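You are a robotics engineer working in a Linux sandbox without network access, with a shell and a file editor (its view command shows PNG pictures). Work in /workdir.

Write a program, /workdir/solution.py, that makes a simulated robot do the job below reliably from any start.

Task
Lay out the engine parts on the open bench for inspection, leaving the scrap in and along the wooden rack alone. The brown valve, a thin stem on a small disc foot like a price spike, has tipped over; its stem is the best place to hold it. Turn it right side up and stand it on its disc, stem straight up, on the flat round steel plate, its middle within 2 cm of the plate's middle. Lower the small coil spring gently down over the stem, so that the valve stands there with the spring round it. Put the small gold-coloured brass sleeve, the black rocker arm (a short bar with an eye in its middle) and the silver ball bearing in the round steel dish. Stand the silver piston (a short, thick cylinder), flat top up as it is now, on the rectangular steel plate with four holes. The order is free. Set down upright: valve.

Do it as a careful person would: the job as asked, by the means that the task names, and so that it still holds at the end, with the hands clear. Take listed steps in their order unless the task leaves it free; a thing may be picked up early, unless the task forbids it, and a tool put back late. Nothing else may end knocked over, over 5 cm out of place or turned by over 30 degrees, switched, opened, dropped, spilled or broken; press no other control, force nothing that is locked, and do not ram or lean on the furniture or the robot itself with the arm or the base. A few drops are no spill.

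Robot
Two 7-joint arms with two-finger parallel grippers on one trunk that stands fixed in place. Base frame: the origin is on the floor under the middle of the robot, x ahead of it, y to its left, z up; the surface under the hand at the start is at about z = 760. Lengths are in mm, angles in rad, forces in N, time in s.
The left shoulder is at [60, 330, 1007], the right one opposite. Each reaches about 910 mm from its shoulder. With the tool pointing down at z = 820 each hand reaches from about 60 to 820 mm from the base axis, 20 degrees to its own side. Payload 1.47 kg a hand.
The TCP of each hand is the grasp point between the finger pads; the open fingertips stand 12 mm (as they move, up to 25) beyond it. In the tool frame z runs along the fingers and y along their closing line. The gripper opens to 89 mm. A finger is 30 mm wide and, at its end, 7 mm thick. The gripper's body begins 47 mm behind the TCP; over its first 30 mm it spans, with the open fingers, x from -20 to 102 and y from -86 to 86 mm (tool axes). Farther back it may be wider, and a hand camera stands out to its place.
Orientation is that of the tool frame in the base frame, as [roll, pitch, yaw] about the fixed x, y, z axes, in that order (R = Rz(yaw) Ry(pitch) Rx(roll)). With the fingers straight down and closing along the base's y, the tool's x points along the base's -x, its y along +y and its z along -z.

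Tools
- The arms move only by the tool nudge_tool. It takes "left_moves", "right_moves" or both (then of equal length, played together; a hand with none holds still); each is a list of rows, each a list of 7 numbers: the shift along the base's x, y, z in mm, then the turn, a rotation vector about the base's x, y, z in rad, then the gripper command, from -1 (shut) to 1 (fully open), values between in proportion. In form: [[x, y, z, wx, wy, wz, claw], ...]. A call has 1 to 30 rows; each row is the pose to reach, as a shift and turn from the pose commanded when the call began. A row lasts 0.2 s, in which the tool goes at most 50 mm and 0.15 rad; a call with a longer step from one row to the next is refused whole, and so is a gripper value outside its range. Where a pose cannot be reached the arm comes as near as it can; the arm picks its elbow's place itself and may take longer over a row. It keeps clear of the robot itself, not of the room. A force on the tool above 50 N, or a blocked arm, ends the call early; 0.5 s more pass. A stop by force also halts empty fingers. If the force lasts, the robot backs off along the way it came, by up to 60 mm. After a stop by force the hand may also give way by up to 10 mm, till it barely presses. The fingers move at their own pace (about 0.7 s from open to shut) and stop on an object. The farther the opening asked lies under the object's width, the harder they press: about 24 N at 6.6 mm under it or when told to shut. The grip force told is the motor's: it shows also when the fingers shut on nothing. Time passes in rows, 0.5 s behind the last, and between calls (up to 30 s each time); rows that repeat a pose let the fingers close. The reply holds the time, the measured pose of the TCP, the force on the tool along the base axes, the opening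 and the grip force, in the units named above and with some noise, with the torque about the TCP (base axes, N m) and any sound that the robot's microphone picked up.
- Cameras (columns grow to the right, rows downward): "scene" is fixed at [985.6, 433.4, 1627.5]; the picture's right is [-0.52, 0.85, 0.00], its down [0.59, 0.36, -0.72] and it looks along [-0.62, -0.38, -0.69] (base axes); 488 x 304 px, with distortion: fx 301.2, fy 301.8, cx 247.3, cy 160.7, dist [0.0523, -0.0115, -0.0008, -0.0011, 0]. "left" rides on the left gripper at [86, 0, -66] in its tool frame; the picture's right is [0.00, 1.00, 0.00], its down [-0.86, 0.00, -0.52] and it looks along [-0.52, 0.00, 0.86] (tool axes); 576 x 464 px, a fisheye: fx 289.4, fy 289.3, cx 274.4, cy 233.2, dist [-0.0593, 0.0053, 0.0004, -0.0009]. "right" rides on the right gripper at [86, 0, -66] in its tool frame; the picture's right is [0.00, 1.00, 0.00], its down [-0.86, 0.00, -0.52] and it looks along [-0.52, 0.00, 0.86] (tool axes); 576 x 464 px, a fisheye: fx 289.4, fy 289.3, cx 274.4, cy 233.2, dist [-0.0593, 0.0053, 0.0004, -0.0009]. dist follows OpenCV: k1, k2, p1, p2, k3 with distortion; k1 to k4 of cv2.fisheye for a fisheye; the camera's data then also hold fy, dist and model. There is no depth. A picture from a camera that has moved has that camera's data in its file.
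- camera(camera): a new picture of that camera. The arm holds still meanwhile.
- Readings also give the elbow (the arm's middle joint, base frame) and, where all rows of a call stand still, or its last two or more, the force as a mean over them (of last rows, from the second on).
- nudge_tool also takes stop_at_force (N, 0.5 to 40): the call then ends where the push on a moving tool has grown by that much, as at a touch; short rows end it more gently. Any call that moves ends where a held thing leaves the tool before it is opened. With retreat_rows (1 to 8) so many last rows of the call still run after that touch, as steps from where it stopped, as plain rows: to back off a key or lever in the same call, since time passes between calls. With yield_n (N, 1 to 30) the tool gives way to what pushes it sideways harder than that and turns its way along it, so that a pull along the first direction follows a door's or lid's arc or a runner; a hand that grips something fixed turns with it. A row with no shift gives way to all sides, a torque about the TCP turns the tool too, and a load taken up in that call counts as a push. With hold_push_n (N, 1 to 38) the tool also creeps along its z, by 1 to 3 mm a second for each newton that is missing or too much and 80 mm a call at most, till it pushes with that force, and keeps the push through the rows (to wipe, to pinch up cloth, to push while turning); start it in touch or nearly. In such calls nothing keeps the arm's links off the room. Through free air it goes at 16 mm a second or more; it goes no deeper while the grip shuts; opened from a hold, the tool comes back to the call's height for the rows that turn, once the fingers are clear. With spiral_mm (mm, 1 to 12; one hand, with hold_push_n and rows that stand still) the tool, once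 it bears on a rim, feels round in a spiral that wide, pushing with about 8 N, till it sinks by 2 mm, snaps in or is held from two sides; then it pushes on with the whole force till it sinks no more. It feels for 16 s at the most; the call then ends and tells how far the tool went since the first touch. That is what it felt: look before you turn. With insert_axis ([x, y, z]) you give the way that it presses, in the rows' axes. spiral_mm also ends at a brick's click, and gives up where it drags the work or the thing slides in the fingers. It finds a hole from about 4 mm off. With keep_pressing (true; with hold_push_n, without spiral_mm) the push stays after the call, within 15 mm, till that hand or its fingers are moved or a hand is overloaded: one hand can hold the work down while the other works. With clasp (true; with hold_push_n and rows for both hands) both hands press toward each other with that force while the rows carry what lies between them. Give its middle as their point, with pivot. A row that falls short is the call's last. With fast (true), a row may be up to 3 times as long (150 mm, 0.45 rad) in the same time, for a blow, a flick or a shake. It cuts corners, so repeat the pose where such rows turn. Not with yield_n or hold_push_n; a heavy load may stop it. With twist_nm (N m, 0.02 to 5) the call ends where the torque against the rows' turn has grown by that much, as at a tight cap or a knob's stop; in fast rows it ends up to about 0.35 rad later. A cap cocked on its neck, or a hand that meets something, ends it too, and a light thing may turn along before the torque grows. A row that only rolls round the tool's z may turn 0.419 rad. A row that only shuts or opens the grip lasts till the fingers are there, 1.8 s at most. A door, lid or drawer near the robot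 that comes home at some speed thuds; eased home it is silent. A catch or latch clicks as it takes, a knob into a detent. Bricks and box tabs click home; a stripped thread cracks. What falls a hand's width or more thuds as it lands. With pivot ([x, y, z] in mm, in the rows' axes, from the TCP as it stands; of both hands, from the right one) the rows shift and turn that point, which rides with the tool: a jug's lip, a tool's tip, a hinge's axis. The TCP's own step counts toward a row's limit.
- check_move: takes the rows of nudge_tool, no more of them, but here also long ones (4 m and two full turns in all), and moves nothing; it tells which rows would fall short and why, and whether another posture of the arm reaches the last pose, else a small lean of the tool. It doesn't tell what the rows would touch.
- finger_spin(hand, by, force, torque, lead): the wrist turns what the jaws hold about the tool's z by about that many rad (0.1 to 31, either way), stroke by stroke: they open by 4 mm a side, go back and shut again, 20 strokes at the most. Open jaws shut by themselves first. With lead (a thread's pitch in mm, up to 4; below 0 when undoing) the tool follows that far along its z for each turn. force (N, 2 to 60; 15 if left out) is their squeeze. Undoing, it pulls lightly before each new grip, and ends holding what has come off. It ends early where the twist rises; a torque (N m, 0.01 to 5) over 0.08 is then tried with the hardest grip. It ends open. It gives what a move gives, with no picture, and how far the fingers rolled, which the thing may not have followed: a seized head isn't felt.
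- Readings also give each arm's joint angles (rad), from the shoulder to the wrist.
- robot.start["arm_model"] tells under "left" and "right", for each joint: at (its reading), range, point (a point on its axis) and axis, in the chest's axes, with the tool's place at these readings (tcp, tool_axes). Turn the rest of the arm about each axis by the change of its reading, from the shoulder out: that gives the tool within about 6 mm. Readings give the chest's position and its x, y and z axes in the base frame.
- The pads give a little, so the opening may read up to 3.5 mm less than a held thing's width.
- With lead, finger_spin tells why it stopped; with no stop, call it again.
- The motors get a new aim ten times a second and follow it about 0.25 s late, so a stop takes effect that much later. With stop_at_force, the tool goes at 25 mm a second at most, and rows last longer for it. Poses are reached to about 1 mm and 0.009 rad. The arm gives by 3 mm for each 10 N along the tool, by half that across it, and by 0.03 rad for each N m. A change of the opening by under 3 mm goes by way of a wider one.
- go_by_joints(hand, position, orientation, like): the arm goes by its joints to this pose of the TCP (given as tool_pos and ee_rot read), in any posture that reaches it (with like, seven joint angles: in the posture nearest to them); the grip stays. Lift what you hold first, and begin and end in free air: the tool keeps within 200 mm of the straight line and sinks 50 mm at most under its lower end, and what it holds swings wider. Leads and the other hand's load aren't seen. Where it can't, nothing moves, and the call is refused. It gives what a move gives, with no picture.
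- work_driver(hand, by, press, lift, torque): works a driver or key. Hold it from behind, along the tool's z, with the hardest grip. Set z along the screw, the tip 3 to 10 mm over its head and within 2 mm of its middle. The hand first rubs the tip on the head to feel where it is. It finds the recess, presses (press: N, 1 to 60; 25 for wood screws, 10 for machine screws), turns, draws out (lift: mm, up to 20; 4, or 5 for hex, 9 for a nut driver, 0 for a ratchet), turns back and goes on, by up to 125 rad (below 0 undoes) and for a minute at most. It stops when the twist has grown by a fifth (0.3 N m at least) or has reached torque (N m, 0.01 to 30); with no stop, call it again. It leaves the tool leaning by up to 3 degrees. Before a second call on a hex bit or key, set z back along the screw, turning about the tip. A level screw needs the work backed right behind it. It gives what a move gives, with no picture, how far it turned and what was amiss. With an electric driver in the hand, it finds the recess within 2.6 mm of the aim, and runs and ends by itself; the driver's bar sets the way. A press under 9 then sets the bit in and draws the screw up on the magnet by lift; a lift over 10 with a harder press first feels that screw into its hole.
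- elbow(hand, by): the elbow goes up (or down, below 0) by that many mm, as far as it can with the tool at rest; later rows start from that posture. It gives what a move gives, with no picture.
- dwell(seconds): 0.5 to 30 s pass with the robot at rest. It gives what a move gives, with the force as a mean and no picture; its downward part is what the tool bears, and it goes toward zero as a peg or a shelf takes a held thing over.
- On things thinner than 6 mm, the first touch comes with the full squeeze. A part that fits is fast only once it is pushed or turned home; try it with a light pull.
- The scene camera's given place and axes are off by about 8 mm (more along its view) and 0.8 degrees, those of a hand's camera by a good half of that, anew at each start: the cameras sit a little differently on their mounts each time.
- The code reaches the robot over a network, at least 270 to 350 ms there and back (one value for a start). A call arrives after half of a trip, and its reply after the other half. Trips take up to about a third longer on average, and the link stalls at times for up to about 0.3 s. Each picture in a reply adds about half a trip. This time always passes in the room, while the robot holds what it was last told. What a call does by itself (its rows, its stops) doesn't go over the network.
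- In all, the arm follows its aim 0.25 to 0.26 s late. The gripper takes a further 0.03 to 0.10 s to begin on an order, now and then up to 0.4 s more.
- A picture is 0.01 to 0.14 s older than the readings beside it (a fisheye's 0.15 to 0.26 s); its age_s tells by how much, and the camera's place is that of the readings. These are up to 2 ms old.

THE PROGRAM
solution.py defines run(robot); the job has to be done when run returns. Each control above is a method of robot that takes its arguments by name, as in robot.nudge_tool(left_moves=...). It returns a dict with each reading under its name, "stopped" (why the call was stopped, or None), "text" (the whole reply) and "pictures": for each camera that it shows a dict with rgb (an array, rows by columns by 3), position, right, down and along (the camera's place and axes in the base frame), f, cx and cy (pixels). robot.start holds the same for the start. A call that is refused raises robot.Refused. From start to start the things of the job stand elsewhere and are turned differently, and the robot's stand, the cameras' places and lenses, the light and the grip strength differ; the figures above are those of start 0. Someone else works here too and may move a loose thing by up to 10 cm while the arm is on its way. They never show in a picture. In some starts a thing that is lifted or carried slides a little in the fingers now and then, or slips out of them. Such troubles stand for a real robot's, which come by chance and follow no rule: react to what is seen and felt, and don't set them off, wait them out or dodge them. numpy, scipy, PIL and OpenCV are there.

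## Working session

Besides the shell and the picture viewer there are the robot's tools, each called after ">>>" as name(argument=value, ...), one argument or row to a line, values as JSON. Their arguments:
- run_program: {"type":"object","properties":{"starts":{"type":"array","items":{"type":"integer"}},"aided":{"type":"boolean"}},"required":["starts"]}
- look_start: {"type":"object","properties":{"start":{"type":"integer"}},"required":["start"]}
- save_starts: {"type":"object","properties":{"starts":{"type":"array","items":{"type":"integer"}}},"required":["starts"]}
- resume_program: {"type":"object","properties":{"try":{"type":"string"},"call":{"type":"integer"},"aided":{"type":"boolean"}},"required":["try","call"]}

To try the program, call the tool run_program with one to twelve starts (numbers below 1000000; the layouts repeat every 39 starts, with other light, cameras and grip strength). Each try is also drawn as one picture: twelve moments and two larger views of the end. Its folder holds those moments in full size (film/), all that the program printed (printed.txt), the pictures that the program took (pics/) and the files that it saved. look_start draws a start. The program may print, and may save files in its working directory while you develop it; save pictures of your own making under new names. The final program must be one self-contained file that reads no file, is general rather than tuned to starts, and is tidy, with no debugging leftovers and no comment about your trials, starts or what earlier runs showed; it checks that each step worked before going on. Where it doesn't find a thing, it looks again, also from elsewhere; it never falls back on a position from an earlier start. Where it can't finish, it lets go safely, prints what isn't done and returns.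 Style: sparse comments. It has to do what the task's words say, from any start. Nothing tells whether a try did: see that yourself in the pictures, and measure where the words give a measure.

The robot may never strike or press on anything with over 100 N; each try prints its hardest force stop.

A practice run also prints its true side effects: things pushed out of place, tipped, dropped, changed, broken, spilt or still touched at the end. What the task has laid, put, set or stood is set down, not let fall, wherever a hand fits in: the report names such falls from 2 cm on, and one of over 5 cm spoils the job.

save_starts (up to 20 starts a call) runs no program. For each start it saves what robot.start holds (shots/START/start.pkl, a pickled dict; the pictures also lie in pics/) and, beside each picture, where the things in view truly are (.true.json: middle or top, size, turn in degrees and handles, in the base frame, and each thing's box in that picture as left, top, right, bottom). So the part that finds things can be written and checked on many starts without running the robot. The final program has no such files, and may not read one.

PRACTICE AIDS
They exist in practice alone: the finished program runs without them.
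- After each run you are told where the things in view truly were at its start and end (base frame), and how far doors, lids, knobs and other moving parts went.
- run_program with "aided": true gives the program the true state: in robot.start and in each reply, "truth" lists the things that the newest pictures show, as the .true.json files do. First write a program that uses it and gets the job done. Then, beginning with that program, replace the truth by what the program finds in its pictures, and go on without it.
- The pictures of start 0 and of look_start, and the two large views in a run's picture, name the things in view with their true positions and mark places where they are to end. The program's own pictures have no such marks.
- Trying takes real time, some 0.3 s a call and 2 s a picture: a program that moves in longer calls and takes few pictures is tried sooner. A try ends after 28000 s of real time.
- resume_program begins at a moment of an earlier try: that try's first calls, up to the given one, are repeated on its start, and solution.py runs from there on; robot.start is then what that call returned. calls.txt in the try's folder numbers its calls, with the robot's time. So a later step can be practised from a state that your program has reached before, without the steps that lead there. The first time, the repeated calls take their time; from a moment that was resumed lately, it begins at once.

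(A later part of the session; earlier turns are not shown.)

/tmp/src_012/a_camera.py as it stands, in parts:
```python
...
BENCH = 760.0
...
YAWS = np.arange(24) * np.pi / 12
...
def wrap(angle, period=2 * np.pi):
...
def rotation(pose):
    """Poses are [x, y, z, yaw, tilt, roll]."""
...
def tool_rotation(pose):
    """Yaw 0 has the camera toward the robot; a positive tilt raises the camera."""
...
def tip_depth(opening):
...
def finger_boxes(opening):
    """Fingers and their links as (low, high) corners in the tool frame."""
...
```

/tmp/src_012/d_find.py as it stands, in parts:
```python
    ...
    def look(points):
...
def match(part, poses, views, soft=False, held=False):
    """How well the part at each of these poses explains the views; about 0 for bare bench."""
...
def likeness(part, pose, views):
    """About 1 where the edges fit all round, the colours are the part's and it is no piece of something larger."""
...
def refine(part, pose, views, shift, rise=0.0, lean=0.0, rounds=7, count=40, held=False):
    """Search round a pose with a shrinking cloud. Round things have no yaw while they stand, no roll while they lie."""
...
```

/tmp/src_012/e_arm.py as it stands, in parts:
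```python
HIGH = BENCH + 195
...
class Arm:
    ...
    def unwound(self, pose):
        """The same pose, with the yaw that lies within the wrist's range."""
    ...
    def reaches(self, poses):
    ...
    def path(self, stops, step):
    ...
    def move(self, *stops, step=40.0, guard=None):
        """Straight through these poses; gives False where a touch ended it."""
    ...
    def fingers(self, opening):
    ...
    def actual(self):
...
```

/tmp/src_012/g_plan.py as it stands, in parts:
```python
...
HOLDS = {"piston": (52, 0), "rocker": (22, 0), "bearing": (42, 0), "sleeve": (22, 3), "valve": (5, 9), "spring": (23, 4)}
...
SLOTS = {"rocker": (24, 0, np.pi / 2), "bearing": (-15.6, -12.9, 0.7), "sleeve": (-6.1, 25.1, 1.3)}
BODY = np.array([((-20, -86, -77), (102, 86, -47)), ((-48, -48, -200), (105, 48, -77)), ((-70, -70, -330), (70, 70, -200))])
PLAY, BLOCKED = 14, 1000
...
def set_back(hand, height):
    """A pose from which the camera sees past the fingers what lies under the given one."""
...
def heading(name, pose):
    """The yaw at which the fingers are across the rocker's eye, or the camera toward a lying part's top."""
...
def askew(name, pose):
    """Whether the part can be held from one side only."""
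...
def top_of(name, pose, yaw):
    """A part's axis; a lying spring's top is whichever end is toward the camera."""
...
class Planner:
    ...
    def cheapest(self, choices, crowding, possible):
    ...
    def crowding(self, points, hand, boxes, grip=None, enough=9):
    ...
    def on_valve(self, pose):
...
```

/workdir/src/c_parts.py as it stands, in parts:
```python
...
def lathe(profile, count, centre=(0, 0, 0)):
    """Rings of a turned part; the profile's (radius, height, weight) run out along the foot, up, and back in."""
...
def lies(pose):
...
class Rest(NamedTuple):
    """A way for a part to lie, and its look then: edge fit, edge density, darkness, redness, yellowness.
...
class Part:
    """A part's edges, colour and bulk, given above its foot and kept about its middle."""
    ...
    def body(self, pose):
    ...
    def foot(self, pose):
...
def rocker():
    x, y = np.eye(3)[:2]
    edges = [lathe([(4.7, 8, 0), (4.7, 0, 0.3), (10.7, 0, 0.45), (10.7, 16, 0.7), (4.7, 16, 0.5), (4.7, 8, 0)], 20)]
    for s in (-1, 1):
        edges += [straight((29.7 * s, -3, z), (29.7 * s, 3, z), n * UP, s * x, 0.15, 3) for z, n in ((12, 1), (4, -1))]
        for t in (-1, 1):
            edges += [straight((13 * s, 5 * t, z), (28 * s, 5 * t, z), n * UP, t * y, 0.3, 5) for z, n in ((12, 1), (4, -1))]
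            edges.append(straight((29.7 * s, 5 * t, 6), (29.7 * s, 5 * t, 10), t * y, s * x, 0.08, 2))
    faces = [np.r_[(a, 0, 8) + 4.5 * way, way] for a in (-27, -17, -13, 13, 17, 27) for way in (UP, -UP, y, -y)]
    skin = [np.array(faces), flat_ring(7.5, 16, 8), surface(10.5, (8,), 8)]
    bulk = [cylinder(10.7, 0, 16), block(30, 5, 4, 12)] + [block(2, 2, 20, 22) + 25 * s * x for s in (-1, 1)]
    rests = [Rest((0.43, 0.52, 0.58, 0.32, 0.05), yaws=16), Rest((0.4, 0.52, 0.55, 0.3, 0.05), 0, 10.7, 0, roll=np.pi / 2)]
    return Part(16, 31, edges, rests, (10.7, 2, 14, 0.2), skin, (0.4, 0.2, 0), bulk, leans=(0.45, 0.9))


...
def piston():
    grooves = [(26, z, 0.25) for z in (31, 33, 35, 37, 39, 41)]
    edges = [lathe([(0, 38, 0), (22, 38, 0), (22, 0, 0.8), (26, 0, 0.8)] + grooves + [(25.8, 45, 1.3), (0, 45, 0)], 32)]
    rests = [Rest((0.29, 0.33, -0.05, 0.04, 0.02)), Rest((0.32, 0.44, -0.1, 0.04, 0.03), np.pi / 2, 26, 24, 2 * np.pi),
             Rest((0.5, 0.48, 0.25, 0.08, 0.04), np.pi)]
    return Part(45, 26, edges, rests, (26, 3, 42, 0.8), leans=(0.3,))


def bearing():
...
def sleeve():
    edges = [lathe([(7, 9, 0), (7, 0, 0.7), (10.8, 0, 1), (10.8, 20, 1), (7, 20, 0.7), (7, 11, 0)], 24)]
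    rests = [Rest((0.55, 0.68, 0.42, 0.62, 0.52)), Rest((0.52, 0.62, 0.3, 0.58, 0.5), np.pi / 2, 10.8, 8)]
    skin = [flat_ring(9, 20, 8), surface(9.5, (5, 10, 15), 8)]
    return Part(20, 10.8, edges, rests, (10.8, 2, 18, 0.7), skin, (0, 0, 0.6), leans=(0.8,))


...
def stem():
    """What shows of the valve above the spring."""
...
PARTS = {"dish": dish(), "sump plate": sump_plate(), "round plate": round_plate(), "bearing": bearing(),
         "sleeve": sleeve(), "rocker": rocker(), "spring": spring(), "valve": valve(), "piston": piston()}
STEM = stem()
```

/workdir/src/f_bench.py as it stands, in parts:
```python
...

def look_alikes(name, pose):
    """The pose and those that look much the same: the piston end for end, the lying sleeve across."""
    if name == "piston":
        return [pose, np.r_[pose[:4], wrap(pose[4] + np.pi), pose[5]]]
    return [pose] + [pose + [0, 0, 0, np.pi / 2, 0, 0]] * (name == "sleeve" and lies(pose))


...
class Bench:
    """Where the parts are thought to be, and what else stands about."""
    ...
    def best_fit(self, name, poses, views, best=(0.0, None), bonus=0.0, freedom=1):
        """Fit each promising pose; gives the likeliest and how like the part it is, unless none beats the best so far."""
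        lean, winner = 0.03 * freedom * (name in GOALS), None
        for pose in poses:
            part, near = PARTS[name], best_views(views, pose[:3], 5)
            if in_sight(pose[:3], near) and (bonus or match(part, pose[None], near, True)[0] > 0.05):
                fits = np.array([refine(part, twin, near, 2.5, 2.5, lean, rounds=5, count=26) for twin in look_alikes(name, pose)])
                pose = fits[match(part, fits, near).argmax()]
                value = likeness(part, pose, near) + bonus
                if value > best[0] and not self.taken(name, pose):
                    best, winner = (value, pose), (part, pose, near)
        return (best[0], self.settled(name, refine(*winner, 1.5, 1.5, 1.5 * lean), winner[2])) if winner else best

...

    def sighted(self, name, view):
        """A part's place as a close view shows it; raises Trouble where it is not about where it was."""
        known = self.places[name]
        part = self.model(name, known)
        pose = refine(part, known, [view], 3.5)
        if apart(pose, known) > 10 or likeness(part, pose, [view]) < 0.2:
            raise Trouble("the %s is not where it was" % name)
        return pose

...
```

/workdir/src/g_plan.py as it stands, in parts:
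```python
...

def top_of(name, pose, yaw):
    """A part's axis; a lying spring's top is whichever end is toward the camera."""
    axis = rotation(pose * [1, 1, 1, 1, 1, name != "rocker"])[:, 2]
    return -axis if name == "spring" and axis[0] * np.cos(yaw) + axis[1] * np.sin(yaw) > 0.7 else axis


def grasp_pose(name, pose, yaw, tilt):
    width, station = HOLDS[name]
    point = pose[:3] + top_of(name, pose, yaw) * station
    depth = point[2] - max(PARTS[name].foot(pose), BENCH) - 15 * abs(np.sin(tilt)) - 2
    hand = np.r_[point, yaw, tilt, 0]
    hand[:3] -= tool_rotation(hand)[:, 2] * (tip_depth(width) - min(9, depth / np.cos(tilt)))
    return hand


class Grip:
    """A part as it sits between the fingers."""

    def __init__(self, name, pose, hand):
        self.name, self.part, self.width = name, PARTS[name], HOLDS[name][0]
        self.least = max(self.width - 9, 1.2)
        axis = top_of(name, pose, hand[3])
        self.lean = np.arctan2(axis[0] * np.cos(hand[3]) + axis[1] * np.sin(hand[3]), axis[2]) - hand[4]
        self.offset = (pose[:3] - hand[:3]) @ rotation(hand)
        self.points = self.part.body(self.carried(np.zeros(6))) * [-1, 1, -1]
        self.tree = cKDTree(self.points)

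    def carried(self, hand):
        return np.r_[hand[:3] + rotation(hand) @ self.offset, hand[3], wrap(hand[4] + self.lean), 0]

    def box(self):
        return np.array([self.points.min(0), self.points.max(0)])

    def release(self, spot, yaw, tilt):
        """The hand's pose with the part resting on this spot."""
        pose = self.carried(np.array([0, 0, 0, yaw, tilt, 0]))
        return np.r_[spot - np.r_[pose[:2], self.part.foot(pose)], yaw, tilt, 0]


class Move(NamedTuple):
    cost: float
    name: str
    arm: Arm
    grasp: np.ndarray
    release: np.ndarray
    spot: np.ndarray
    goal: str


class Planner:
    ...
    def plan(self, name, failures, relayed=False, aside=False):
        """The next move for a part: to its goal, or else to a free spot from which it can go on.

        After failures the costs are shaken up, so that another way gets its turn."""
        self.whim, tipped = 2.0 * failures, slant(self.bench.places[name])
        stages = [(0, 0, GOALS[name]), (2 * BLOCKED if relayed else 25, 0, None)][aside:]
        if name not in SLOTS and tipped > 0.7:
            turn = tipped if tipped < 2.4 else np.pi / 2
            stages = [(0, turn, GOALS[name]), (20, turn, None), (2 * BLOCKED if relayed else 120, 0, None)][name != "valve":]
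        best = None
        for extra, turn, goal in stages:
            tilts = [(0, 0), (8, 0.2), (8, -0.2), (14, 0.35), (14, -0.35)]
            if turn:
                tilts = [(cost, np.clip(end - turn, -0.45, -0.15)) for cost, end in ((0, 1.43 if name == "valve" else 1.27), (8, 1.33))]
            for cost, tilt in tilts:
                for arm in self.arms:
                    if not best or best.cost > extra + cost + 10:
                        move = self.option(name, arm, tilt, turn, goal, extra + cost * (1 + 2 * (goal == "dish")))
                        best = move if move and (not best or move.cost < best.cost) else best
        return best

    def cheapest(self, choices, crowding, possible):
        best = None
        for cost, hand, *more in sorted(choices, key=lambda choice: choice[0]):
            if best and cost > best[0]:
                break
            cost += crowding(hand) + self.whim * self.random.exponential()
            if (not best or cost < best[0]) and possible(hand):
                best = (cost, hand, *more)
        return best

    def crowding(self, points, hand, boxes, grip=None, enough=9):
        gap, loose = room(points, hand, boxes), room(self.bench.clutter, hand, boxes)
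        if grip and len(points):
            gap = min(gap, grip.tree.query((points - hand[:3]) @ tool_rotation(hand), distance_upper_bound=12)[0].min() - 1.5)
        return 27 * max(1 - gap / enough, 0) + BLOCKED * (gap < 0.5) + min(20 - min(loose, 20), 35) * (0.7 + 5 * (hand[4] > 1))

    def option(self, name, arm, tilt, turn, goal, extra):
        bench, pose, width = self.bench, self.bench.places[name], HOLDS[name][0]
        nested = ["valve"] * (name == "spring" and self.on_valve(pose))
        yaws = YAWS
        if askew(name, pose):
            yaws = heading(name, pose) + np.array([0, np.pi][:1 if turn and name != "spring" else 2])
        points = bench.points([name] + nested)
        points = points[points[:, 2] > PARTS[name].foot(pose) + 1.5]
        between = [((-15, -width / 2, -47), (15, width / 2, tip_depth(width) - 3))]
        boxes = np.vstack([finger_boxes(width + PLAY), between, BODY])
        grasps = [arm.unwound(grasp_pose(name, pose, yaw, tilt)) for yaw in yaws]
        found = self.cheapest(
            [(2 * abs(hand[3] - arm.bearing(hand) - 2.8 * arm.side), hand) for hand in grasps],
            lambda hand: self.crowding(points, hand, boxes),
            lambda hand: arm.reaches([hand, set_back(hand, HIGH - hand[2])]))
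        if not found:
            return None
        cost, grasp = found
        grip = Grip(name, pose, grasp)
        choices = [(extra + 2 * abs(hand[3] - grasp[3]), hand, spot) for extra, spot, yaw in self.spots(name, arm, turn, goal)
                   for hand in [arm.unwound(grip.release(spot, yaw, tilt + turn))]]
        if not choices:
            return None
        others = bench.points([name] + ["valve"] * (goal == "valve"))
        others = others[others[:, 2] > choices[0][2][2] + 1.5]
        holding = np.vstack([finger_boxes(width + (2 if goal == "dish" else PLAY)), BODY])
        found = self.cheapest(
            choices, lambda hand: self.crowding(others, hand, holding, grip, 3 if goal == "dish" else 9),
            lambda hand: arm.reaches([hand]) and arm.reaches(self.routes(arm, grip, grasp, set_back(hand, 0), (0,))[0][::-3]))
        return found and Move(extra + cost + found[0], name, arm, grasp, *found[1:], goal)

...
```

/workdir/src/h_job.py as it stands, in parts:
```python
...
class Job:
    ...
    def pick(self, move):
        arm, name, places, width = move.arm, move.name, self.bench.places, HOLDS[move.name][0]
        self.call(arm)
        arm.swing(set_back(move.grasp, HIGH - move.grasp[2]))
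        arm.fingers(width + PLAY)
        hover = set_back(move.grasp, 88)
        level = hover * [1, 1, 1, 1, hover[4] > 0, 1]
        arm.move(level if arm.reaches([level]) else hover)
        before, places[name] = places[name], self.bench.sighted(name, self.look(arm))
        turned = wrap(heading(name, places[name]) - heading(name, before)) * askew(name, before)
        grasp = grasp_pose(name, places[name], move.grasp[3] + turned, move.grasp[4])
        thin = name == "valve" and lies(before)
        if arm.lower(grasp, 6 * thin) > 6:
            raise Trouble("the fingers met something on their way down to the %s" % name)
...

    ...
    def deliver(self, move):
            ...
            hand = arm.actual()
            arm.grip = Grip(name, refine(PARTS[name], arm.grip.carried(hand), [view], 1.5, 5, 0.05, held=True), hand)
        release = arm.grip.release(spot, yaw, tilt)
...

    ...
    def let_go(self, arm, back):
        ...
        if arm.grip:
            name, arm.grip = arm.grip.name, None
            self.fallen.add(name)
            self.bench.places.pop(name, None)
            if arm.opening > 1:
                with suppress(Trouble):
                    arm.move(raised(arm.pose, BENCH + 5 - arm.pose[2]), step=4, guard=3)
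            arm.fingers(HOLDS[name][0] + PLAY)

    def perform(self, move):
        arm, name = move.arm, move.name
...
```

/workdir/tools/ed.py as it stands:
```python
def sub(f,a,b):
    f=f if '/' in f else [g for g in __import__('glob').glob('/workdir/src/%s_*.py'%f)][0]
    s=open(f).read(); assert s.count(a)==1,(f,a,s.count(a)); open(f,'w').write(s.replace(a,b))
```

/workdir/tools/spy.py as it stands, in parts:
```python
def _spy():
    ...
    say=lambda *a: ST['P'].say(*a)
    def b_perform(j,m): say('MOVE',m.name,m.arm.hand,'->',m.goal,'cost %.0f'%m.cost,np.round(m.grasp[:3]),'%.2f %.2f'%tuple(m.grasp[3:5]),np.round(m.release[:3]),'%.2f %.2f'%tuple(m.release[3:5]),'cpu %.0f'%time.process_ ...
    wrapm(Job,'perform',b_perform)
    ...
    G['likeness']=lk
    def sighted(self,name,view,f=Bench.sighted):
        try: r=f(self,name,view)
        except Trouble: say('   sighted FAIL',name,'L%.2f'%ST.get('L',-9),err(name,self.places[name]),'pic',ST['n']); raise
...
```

```bash
cd /workdir && export OMP_NUM_THREADS=1 OPENBLAS_NUM_THREADS=1; python3 - <<'E'
import sys; sys.path.insert(0,'tools')
from ed import sub
sub('c','rests = [Rest((0.43, 0.52, 0.58, 0.32, 0.05), yaws=16), Rest((0.4, 0.52, 0.55, 0.3, 0.05), 0, 10.7, 0, roll=np.pi / 2)]',
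 'rests = [Rest((0.41, 0.53, 0.59, 0.32, 0.05), yaws=16), Rest((0.34, 0.46, 0.5, 0.28, 0.04), 0, 10.7, 0, roll=np.pi / 2)]')
sub('c','''    rests = [Rest((0.29, 0.33, -0.05, 0.04, 0.02)), Rest((0.32, 0.44, -0.1, 0.04, 0.03), np.pi / 2, 26, 24, 2 * np.pi),
             Rest((0.5, 0.48, 0.25, 0.08, 0.04), np.pi)]''','''    rests = [Rest((0.29, 0.33, -0.03, 0.04, 0.02)), Rest((0.27, 0.39, -0.05, 0, 0.01), np.pi / 2, 26, 24, 2 * np.pi),
             Rest((0.35, 0.44, 0.15, 0.03, 0.04), np.pi)]''')
sub('c','Rest((0.52, 0.62, 0.3, 0.58, 0.5), np.pi / 2, 10.8, 8)','Rest((0.5, 0.62, 0.1, 0.58, 0.5), np.pi / 2, 10.8, 8)')
sub('c','''STEM = stem()''','''STEM = stem()
HOLLOW = Part(45, 26, [lathe([(22, 9, 0), (22, 0, 1), (26, 0, 0)], 32)], [])
GROOVES = Part(45, 26, [lathe([(26, z, 1) for z in range(29, 44, 2)], 32)], [])''')
sub('f','''def look_alikes(name, pose):
    """The pose and those that look much the same: the piston end for end, the lying sleeve across."""
    if name == "piston":
        return [pose, np.r_[pose[:4], wrap(pose[4] + np.pi), pose[5]]]
    return [pose] + [pose + [0, 0, 0, np.pi / 2, 0, 0]] * (name == "sleeve" and lies(pose))
''','''def right_way_round(name, pose, views):
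    """Decide between poses that look much alike: the piston end for end, the lying sleeve along or across."""
    if name == "piston":
        both = np.array(sorted([pose, np.r_[pose[:4], wrap(pose[4] + np.pi), pose[5]]], key=slant))
        return both[match(GROOVES, both, views).argmax() if lies(pose) else int(match(HOLLOW, both[1:], views)[0] > 0.35)]
    if name == "sleeve" and lies(pose):
        both = np.array([pose, pose + [0, 0, 0, np.pi / 2, 0, 0]])
        return both[match(PARTS[name], both, views).argmax()]
    return pose
''')
sub('f','''                fits = np.array([refine(part, twin, near, 2.5, 2.5, lean, rounds=5, count=26) for twin in look_alikes(name, pose)])
                pose = fits[match(part, fits, near).argmax()]
''','''                pose = right_way_round(name, refine(part, pose, near, 2.5, 2.5, lean, rounds=5, count=26), near)
''')
sub('f','''    def sighted(self, name, view):''','''    def sighted(self, name, view, least=0.2):''')
sub('f','likeness(part, pose, [view]) < 0.2:','likeness(part, pose, [view]) < least:')

# planner
sub('g','''def top_of(name, pose, yaw):
    """A part's axis; a lying spring's top is whichever end is toward the camera."""
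    axis = rotation(pose * [1, 1, 1, 1, 1, name != "rocker"])[:, 2]
    return -axis if name == "spring" and axis[0] * np.cos(yaw) + axis[1] * np.sin(yaw) > 0.7 else axis


def grasp_pose(name, pose, yaw, tilt):
    width, station = HOLDS[name]
    point = pose[:3] + top_of(name, pose, yaw) * station
    depth = point[2] - max(PARTS[name].foot(pose), BENCH) - 15 * abs(np.sin(tilt)) - 2
    hand = np.r_[point, yaw, tilt, 0]
    hand[:3] -= tool_rotation(hand)[:, 2] * (tip_depth(width) - min(9, depth / np.cos(tilt)))
    return hand


class Grip:
    """A part as it sits between the fingers."""

    def __init__(self, name, pose, hand):
        self.name, self.part, self.width = name, PARTS[name], HOLDS[name][0]
        self.least = max(self.width - 9, 1.2)
        axis = top_of(name, pose, hand[3])
        self.lean = np.arctan2(axis[0] * np.cos(hand[3]) + axis[1] * np.sin(hand[3]), axis[2]) - hand[4]
        self.offset = (pose[:3] - hand[:3]) @ rotation(hand)
        self.points = self.part.body(self.carried(np.zeros(6))) * [-1, 1, -1]
        self.tree = cKDTree(self.points)

    def carried(self, hand):
        return np.r_[hand[:3] + rotation(hand) @ self.offset, hand[3], wrap(hand[4] + self.lean), 0]
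''','''def top_of(name, pose, yaw):
    """A part's axis; a lying spring's top is whichever end is toward the camera."""
    axis = rotation(pose)[:, 2]
    return -axis if name == "spring" and axis[0] * np.cos(yaw) + axis[1] * np.sin(yaw) > 0.95 else axis


class Hold(NamedTuple):
    """The hand's yaw and tilt, the part's width between the pads, the play on it, and how far off their middle it sits."""
    yaw: float
    tilt: float
    width: float
    play: float
    shift: float

    def hand(self, name, pose):
        point = pose[:3] + top_of(name, pose, self.yaw) * HOLDS[name][1]
        depth = point[2] - max(PARTS[name].foot(pose), BENCH) - 15 * abs(np.sin(self.tilt)) - 2
        hand = np.r_[point + self.shift * np.array([np.cos(self.yaw), np.sin(self.yaw), 0]), self.yaw, self.tilt, 0]
        hand[:3] -= tool_rotation(hand)[:, 2] * (tip_depth(self.width) - min(9, depth / np.cos(self.tilt)))
        return hand

    def boxes(self):
        between = (-15, -self.width / 2, -47), (15, self.width / 2, tip_depth(self.width) - 3)
        return np.vstack([finger_boxes(self.width + self.play), [between], BODY])


def holds(name, pose, tilt, turn, goal):
    """The ways to take a part, each with its cost. Only to get it out of a corner is the rocker held by its ends."""
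    yaws = YAWS
    if askew(name, pose):
        yaws = heading(name, pose) + np.array([0, np.pi][:2 if not turn or name == "spring" and abs(turn - np.pi / 2) < 0.15 else 1])
    ways = [(0, yaw, HOLDS[name][0]) for yaw in yaws]
    if name == "rocker" and not goal:
        ways += [(15, yaw + np.pi / 2, 60) for yaw in yaws]
    fits = [(0, PLAY, 0), (9, 8, 0)] + [(20, 8, 8), (20, 8, -8)] * (not turn)
    return [(cost + extra, Hold(yaw, tilt, width, play, shift)) for cost, yaw, width in ways for extra, play, shift in fits]


class Grip:
    """A part as it sits between the fingers."""

    def __init__(self, name, pose, hand, width):
        self.name, self.part, self.width, self.least = name, PARTS[name], width, max(width - 9, 1.2)
        axis = top_of(name, pose, hand[3])
        self.lean = np.arctan2(axis[0] * np.cos(hand[3]) + axis[1] * np.sin(hand[3]), axis[2]) - hand[4]
        self.offset, self.turn = (pose[:3] - hand[:3]) @ rotation(hand), rotation(hand).T @ rotation(pose)
        self.points = self.part.body(self.carried(np.zeros(6))) * [-1, 1, -1]
        self.tree = cKDTree(self.points)

    def carried(self, hand):
        """The pads bring the axis of a round part into their plane."""
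        angles = hand[3], wrap(hand[4] + self.lean), 0
        if self.name == "rocker":
            angles = Rotation.from_matrix(rotation(hand) @ self.turn).as_euler("ZYX")
        return np.r_[hand[:3] + rotation(hand) @ self.offset, angles]
''')
sub('g','''    grasp: np.ndarray
    release''','''    grasp: np.ndarray
    hold: Hold
    release''')
sub('g','''        if name not in SLOTS and tipped > 0.7:''','''        if name not in SLOTS and askew(name, self.bench.places[name]) or name == "piston" and tipped > 2.4:''')
sub('g','''            cost += crowding(hand) + self''','''            cost += crowding(hand, *more) + self''')
sub('g','''        bench, pose, width = self.bench, self.bench.places[name], HOLDS[name][0]
        nested = ["valve"] * (name == "spring" and self.on_valve(pose))
        yaws = YAWS
        if askew(name, pose):
            yaws = heading(name, pose) + np.array([0, np.pi][:1 if turn and name != "spring" else 2])
        points = bench.points([name] + nested)
        points = points[points[:, 2] > PARTS[name].foot(pose) + 1.5]
        between = [((-15, -width / 2, -47), (15, width / 2, tip_depth(width) - 3))]
        boxes = np.vstack([finger_boxes(width + PLAY), between, BODY])
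        grasps = [arm.unwound(grasp_pose(name, pose, yaw, tilt)) for yaw in yaws]
        found = self.cheapest(
            [(2 * abs(hand[3] - arm.bearing(hand) - 2.8 * arm.side), hand) for hand in grasps],
            lambda hand: self.crowding(points, hand, boxes),
            lambda hand: arm.reaches([hand, set_back(hand, HIGH - hand[2])]))
        if not found:
            return None
        cost, grasp = found
        grip = Grip(name, pose, grasp)
''','''        bench, pose = self.bench, self.bench.places[name]
        points = bench.points([name] + ["valve"] * (name == "spring" and self.on_valve(pose)))
        points = points[points[:, 2] > PARTS[name].foot(pose) + 1.5]
        found = self.cheapest(
            [(cost + 2 * abs(hand[3] - arm.bearing(hand) - 2.8 * arm.side), hand, hold)
             for cost, hold in holds(name, pose, tilt, turn, goal) for hand in [arm.unwound(hold.hand(name, pose))]],
            lambda hand, hold: self.crowding(points, hand, hold.boxes()),
            lambda hand: arm.reaches([hand, set_back(hand, HIGH - hand[2])]))
        if not found:
            return None
        cost, grasp, hold = found
        grip = Grip(name, pose, grasp, hold.width)
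''')
sub('g','''np.vstack([finger_boxes(width + (2 if goal == "dish" else PLAY)), BODY])''','''np.vstack([finger_boxes(hold.width + (2 if goal == "dish" else PLAY)), BODY])''')
sub('g','''            choices, lambda hand: self.crowding''','''            choices, lambda hand, spot: self.crowding''')
sub('g','''name, arm, grasp, *found[1:], goal)''','''name, arm, grasp, hold, *found[1:], goal)''')
sub('g','BLOCKED * (gap < 0.5)','BLOCKED * (gap < 1)')
# job
sub('h','''        arm, name, places, width = move.arm, move.name, self.bench.places, HOLDS[move.name][0]''','''        arm, name, places, hold = move.arm, move.name, self.bench.places, move.hold''')
sub('h','''        arm.fingers(width + PLAY)
        hover''','''        arm.fingers(hold.width + hold.play)
        hover''')
sub('h','''self.bench.sighted(name, self.look(arm))
        turned''','''self.bench.sighted(name, self.look(arm), -0.1)
        turned''')
sub('h','''grasp_pose(name, places[name], move.grasp[3] + turned, move.grasp[4])''','''hold._replace(yaw=move.grasp[3] + turned).hand(name, places[name])''')
sub('h','''        self.bench.sighted(name, self.look(arm))
        arm.fingers(0)
        grip = Grip(name, places[name], arm.actual())
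        if not grip.least < arm.opening < width + 5:''','''        self.bench.sighted(name, self.look(arm), -0.1)
        arm.fingers(0)
        grip = Grip(name, places[name], arm.actual(), hold.width)
        if not grip.least < arm.opening < hold.width + 5:''')
sub('h','''held=True), hand)''','''held=True), hand, arm.grip.width)''')
sub('h','''            name, arm.grip = arm.grip.name, None
            self.fallen.add(name)
            self.bench.places.pop(name, None)
''','''            grip, arm.grip = arm.grip, None
            self.fallen.add(grip.name)
            self.bench.places.pop(grip.name, None)
''')
sub('h','''            arm.fingers(HOLDS[name][0] + PLAY)

''','''            arm.fingers(grip.width + PLAY)

''')
sub('h','''            arm.fingers(HOLDS[name][0] + PLAY)
            self.look_round''','''            arm.fingers(move.hold.width + move.hold.play)
            self.look_round''')
sub('/workdir/tools/spy.py','''def sighted(self,name,view,f=Bench.sighted):
        try: r=f(self,name,view)''','''def sighted(self,name,view,least=0.2,f=Bench.sighted):
        try: r=f(self,name,view,least)''')
sub('/workdir/tools/spy.py',"""'cpu %.0f'%time.process_time()); ST['P'].tag""","""m.hold[2:],'cpu %.0f'%time.process_time()); ST['P'].tag""")
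E
cat tools/p1.py; python3 tools/e4.py 012_start1@16:20@44:48@44:50 012_start21@20:24 012_start2@26:30@26:32 012_start13@14:18 012_start4 > /tmp/l1.txt 2>&1 &  python3 tools/e4.py 011_start36 011_start72 010_start33 010_start16 012_start8@16:20 012_start9@16:20 > /tmp/l2.txt 2>&1; wait; cat /tmp/l1.txt /tmp/l2.txt
```

```text
import sys; sys.path.insert(0,'/workdir/tools')
from dev import *
import json
S=module('abcdefg')
def truth(s):
    T={}
    for f in glob.glob('shots/%d/pics/*.true.json'%s):
        for t in json.load(open(f))['things']: T[t['name']]=t
    return T
def one(s):
    class R: start=pickle.load(open('shots/%d/start.pkl'%s,'rb'))
    arms=[S.Arm(R,h) for h in('left','right')]; B=S.Bench(); T=truth(s); miss=''
    fs=[f for f in glob.glob('view/bench*.pkl') if int(f[10:-4])%39==s]
    if fs: B.places,B.clutter=pickle.load(open(fs[0],'rb'))
    for n in S.PARTS:
        if n in B.places: continue
        if NM[n] not in T: miss+=' MISSING '+n; continue
        t=T[NM[n]]; c=np.array(t['centre'],float); c[2]=t['foot_top_z'][0]+S.PARTS[n].height/2
        B.places[n]=np.r_[c,np.radians(t['yaw']),0,0]
    if miss: return '%d'%s+miss
    P=S.Planner(B,arms); out='%2d%s'%(s,'c' if fs else ' '); t0=time.process_time()
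    rel=set()
    for k in range(14):
        if os.environ.get("V"): print({n:B.places[n][[0,1,3]].round(1).tolist() for n in ("dish","rocker","bearing","sleeve")})
        todo=[n for n in S.GOALS if not B.in_place(n) and (n!='spring' or B.in_place('valve'))]
        if not todo: break
        for n in todo:
            m=P.plan(n,0,n in rel)
            if m and m.cost<1000: break
            out+=' [%s %s]'%(n[:3],m and int(m.cost))
        else: out+=' STUCK'; break
        g=S.Grip(n,B.places[n],m.grasp); r=P.route(m.arm,g,m.grasp,S.set_back(m.release,0)); B.places[n]=g.carried(m.release)
        rel=rel|{n} if not m.goal and abs(m.release[4]-m.grasp[4])<.1 else rel-{n}
        out+=' %s%s%s%d'%(n[:3],m.arm.hand[0].upper(),'>' if m.goal else '~',m.cost)+('t%.2f'%m.grasp[4] if m.grasp[4] else '')+'/%d'%np.median([g.part.foot(g.carried(p))-760 for p in r])
    return out+' %.0fs'%(time.process_time()-t0)
if __name__=='__main__':
    from multiprocessing import Pool
    with Pool(2) as P:
        for o in P.imap(one,[int(a) for a in sys.argv[1:]] or range(39)): print(o,flush=True)
012_start1 30s []  | dish 0.93 [-0.3  0.6  0. ] 0 | sump plate 0.93 [-0.7 -0.1  0. ] 0 | round plate 1.09 [-0.4  0.2  0. ] 0 | bearing 0.81 [-1.6  0.3  0. ] 0 | sleeve 1.00 [-0.   0.5  0. ] 0 | rocker 1.06 [-0.5 -0.1 -3. ] 0 | spring 0.90 [-0.6  0.3  0. ] 0 | valve 0.87 [-0.2  0.6  0. ] 0 | piston 1.05 [-0.2  0.4  0.5] 0
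   16 20 10s []  | dish 0.85 [-0.5  0.8  0. ] 0 | sump plate 0.84 [-1.2 -0.1  0. ] 0 | round plate 0.97 [-0.8  0.8  0. ] 0 | bearing -1.00 [-1.6  0.3  0. ] 0 | sleeve -0.14 [-0.   0.5  0. ] 0 | rocker 0.78 [-0.1 -0.4 -3. ] 0 | spring 0.72 [-0.6  0.3  0. ] 0 | valve 0.95 [-0.1  1.6  0. ] 0 | piston 0.96 [-0.9  1.   0. ] 0
   44 48 23s ['bearing']  | dish 0.82 [-0.1  1.   0. ] 0 | sump plate 0.88 [-1.  -0.1  0. ] 0 | round plate 1.00 [-0.9  0.9  0. ] 0 | bearing 0.70 [-0.7  0.8  0. ] 0 | sleeve 0.87 [-0.   0.5  0. ] 0 | rocker 0.80 [-0.1 -0.5 -3. ] 0 | spring 0.82 [-0.8  0.8  0. ] 0 | valve 0.79 [-0.2  0.8 -0.7] 0 | piston 1.00 [-2.3  0.2  3.4] -10
   44 50 20s []  | dish 0.82 [-0.1  1.   0. ] 0 | sump plate 0.88 [-1.  -0.1  0. ] 0 | round plate 1.00 [-0.9  0.9  0. ] 0 | bearing 0.97 [-0.3 -1.   0. ] 0 | sleeve 1.06 [-0.1 -0.6  0. ] 0 | rocker 0.80 [-0.1 -0.5 -3. ] 0 | spring 1.06 [-0.2 -1.   0. ] 0 | valve 0.74 [ 0.1  0.7 -0.7] 0 | piston 1.09 [-0.1  0.1  0.5] 0
012_start21 27s []  | dish 1.09 [-0.8 -0.5  0. ] 0 | sump plate 0.94 [-0.3 -1.   0. ] 0 | round plate 0.91 [-0.4 -1.3  0. ] 0 | bearing 0.79 [-0.3 -0.8  0. ] 0 | sleeve 1.01 [-0.2 -1.   0. ] 0 | rocker 0.99 [ 0.3 -0.9 -3. ] 0 | spring 0.84 [ 0.2 -0.2  0. ] 0 | valve 0.89 [-0.   0.4  0. ] 0 | piston 0.92 [ 0.5 -1.   0.5] 0
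   20 24 31s ['piston']  | dish 1.07 [-0.9 -0.4  0. ] 0 | sump plate 1.00 [-0.3 -1.   0. ] 0 | round plate 0.88 [-0.6 -1.5  0. ] 0 | bearing 0.31 [-0.3 -0.8  0. ] 0 | sleeve 1.05 [-0.4 -1.   0. ] 0 | rocker 0.81 [ 0.3 -0.9 -3. ] 0 | spring 0.72 [-0.1  1.1  0.5] 0 | valve 0.94 [-0.4  0.4  0. ] 0 | piston 0.65 [-0.3 -0.8 -1. ] 0
012_start2 25s []  | dish 1.00 [-0.  -0.5  0. ] 0 | sump plate 1.06 [-0.2 -0.9  0. ] 0 | round plate 1.05 [ 0.3 -0.7  0. ] 0 | bearing 0.81 [-0.2 -0.5  0. ] 0 | sleeve 1.04 [-0.  -0.7  0. ] 0 | rocker 1.10 [ 0.  -1.4 -3. ] 0 | spring 0.98 [-0.5 -0.1  0. ] 0 | valve 1.04 [-0.1 -0.3  0. ] 0 | piston 1.07 [-0.6 -1.1  0.5] 0
   26 30 19s ['sleeve']  | dish 1.02 [-0.3 -0.6  0. ] 0 | sump plate 1.06 [-0.2 -1.1  0. ] 0 | round plate 1.04 [-0.2 -1.4  0. ] 0 | bearing 0.22 [-0.2 -0.5  0. ] 0 | sleeve 0.47 [-1.9  0.1  3.7] -24 | rocker 0.95 [ 2.  -3.1 -0.3] 0 | spring 0.05 [-0.5 -0.1  0. ] 0 | valve 0.91 [-0.2 -0.9 -0.7] 0 | piston 1.06 [-0.4 -1.2  0.5] 0
   26 32 27s ['sleeve']  | dish 1.04 [-0.7 -0.5  0. ] 0 | sump plate 1.06 [-0.5 -1.1  0. ] 0 | round plate 1.06 [-0.3 -1.5  0. ] 0 | bearing 0.22 [-0.2 -0.5  0. ] 0 | sleeve 0.52 [-0.3 -0.8 -0.2] 0 | rocker 1.01 [ 1.9 -3.  -0.3] 0 | spring 0.05 [-0.5 -0.1  0. ] 0 | valve 0.77 [-0.2 -0.9 -0.7] 0 | piston 1.04 [-0.4 -1.2  0.5] 0
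012_start13 24s []  | dish 0.90 [-1.4 -0.2  0. ] 0 | sump plate 0.87 [-0.9 -0.1  0. ] 0 | round plate 0.97 [-0.  -0.7  0. ] 0 | bearing 0.85 [-0.3 -0.3  0. ] 0 | sleeve 0.93 [-0.  -0.6  0. ] 0 | rocker 0.87 [-0.4 -0.7 -3. ] 0 | spring 0.94 [0.3 0.1 0. ] 0 | valve 0.93 [-0.7 -0.2  0. ] 0 | piston 1.04 [-0.7 -0.7  0.5] 0
   14 18 7s []  | dish 0.93 [-1.  -0.7  0. ] 0 | sump plate 0.86 [-0.8 -0.3  0. ] 0 | round plate 0.92 [ 0.8 -0.7  0. ] 0 | bearing 0.54 [-0.3 -0.3  0. ] 0 | sleeve 0.69 [-0.  -0.6  0. ] 0 | rocker 0.90 [ 2.5 -0.3 -0.3] 0 | spring 0.35 [0.3 0.1 0. ] 0 | valve 0.83 [-0.7 -0.2  0. ] 0 | piston 1.05 [-0.4 -0.3  0.5] 0
012_start4 29s ['spring']  | dish 0.98 [-1.2  0.6  0. ] 0 | sump plate 1.01 [-0.4 -0.6  0. ] 0 | round plate 1.07 [-0.6 -1.1  0. ] 0 | bearing 0.94 [-0.2 -1.1  0. ] 0 | sleeve 0.99 [ 0.4 -0.7  0. ] 0 | rocker 0.85 [-1.1 -0.9 -3. ] 0 | spring 0.55 [ 0.  -0.9  0. ] 0 | valve 0.93 [-0.3  0.1  0. ] 0 | piston 1.06 [-0.2 -0.8  0.5] 0
011_start36 33s ['rocker']  | dish 1.00 [-0.8  0.1  0. ] 0 | sump plate 1.05 [-0.4 -0.7  0. ] 0 | round plate 1.00 [ 0.7 -1.   0. ] 0 | bearing 0.92 [-0.1 -0.1  0. ] 0 | sleeve 0.99 [-0.3 -0.2  0. ] 0 | rocker LOST | spring 0.99 [-0.2 -0.5  0. ] 0 | valve 0.95 [ 0.1 -0.1  0. ] 0 | piston 1.05 [-0.2 -0.7  0.5] 0
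011_start72 39s ['bearing', 'valve']  | dish 0.97 [-0.9  0.9  0. ] 0 | sump plate 1.07 [ 0.2 -0.1  0. ] 0 | round plate 0.92 [ 0.7 -0.9  0. ] 0 | bearing 0.31 [ 0.6 -0.2  0. ] 0 | sleeve 0.90 [0.9 0.1 0. ] 0 | rocker 0.84 [-0.5 -0.6 -3. ] 0 | spring 0.79 [0.5 0.2 0. ] 0 | valve 0.67 [0.6 1.4 0. ] 0 | piston 1.10 [0.3 0.4 0.5] 0
010_start33 37s ['bearing', 'valve']  | dish 1.04 [1.  1.2 0. ] 0 | sump plate 1.07 [0.8 0.7 0. ] 0 | round plate 1.08 [0.4 1.  0. ] 0 | bearing 0.30 [0.5 0.5 0. ] 0 | sleeve 0.92 [0.3 0.7 0. ] 0 | rocker 0.98 [ 1.1  0.7 -3. ] 0 | spring 0.90 [0.8 0.4 0. ] 0 | valve 0.69 [1.3 2.1 0. ] 0 | piston 0.88 [1.  0.1 0.5] 0
010_start16 33s []  | dish 0.97 [-0.1  0.5  0. ] 0 | sump plate 1.05 [0.7 0.2 0. ] 0 | round plate 0.85 [ 0.7 -0.2  0. ] 0 | bearing 0.94 [-0.2 -0.6  0. ] 0 | sleeve 0.90 [ 0.  -0.3  0. ] 0 | rocker 0.84 [ 0.2  0.3 -3. ] 0 | spring 0.98 [-0.1 -0.9  0. ] 0 | valve 0.78 [-0.9  0.3 -0.4] -2 | piston 1.01 [0.7 0.1 0.5] 0
012_start8 28s ['bearing']  | dish 0.95 [-0.8  1.1  0. ] 0 | sump plate 0.91 [0.2 0.1 0. ] 0 | round plate 0.96 [ 0.1 -0.7  0. ] 0 | bearing 0.69 [ 0.5 -0.7  0. ] 0 | sleeve 1.05 [-0.2  0.1  0. ] 0 | rocker 0.99 [ 0.1 -0.1 -3. ] 0 | spring 0.86 [ 0.6 -0.6  0. ] 0 | valve 1.00 [-0.3  0.3  0. ] 0 | piston 0.98 [ 0.1 -0.2  0.5] 0
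   16 20 10s ['piston']  | dish -1.00 [-0.8  1.1  0. ] 0 | sump plate -1.00 [0.2 0.1 0. ] 0 | round plate 0.91 [-1.9  1.4  0. ] 0 | bearing -0.05 [ 0.5 -0.7  0. ] 0 | sleeve 0.93 [-0.6  0.2  0. ] 0 | rocker -1.00 [ 0.1 -0.1 -3. ] 0 | spring 0.27 [ 0.6 -0.6  0. ] 0 | valve 1.02 [-1. -0.  0.] 0 | piston LOST
012_start9 26s []  | dish 1.05 [-0.2  1.1  0. ] 0 | sump plate 0.85 [0.9 0.1 0. ] 0 | round plate 0.89 [ 0.1 -0.3  0. ] 0 | bearing 0.81 [ 0.2 -0.2  0. ] 0 | sleeve 0.90 [0.4 0.5 0. ] 0 | rocker 0.84 [ 0.7  0.6 -3. ] 0 | spring 0.75 [ 0.6 -0.9  0. ] 0 | valve 0.91 [0.2 0.5 0. ] 0 | piston 0.89 [ 0.6 -0.   0.5] 0
   16 20 6s []  | dish 0.83 [-0.1  1.9  0. ] 0 | sump plate 0.71 [0.7 0.2 0. ] 0 | round plate 0.98 [ 1.1 -0.3  0. ] 0 | bearing 0.83 [ 0.4 -0.2  0. ] 0 | sleeve 0.79 [ 0.3  2.  -0.2] 0 | rocker -1.00 [ 0.7  0.6 -3. ] 0 | spring 0.73 [ 0.8 -0.8  0. ] 0 | valve 0.73 [-0.1  0.7  0. ] 0 | piston 0.96 [0.5 0.  0.5] 0
```

```bash
cd /workdir && export OMP_NUM_THREADS=1 OPENBLAS_NUM_THREADS=1; head -3 runs/011_start36/notes.txt | cut -c1-330; python3 tools/c1.py runs/011_start36 rocker 0:12 12:14; cp view/s.png /tmp/a.png; python3 tools/c1.py runs/012_start2 sleeve 26:30 26:32;  cp view/s.png /tmp/b.png; python3 tools/c1.py runs/012_start4 spring 0:12; python3 -c "
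import cv2,numpy as np
cv2.imwrite('view/s.png',np.vstack([cv2.imread(f) for f in ('/tmp/a.png','/tmp/b.png','view/s.png')]))"
```

```text
  41.5 UPDATE 12 views: dish 1.05  | sump plate 1.05  | round plate 1.01  | bearing 1.04  | sleeve 0.99  | rocker 0.48 e[-0.6 -0.2 -2. ] dt0 | spring 0.99  | valve 0.97  | piston 1.06  cpu 50
 112.3 UPDATE 24 views: dish 1.30  | sump plate 1.38  | round plate 1.29  | bearing 1.35  | sleeve 1.33  | rocker 0.40 e[-0.7 -0.4 -2. ] dt0 | spring 1.20  | valve 1.30  | piston 1.36  cpu 63
 160.8 UPDATE 36 views: dish 1.29  | sump plate 1.38  | round plate 1.31  | bearing 1.31  | sleeve 1.33  | rocker 0.57 e[-0.7 -0.7 -2. ] dt0 | spring 1.20  | valve 1.28  | piston 1.36  cpu 76
[613.63 301.82 766.96   4.55   0.     0.  ] L 0.47 [ 0.43  0.31  0.27 -0.02  0.54  0.63  0.07  0.04] (0.41, 0.53, 0.59, 0.32, 0.05) [2, 3, 4, 1, 0]
[611.71 299.78 767.98   4.53   0.     0.  ] L 0.60 [0.4  0.28 0.34 0.04 0.64 0.66 0.22 0.06] (0.41, 0.53, 0.59, 0.32, 0.05) [13]
[462.62 -59.84 770.9    4.71   1.57   0.  ] L 0.49 [ 0.5   0.23  0.3  -0.    0.62  0.39  0.65  0.52] (0.5, 0.62, 0.1, 0.58, 0.5) [26, 29]
[462.66 -59.82 770.85   4.7    1.57   0.  ] L 0.53 [ 0.52  0.26  0.32 -0.01  0.63  0.42  0.64  0.5 ] (0.5, 0.62, 0.1, 0.58, 0.5) [26, 29, 31]
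[ 676.98 -324.84  777.9     2.6     0.      0.  ] L 0.57 [ 0.34  0.12  0.24 -0.01  0.5   0.3   0.28  0.06] (0.31, 0.52, 0.3, 0.36, 0.11) [10, 9, 11, 4, 0]
```

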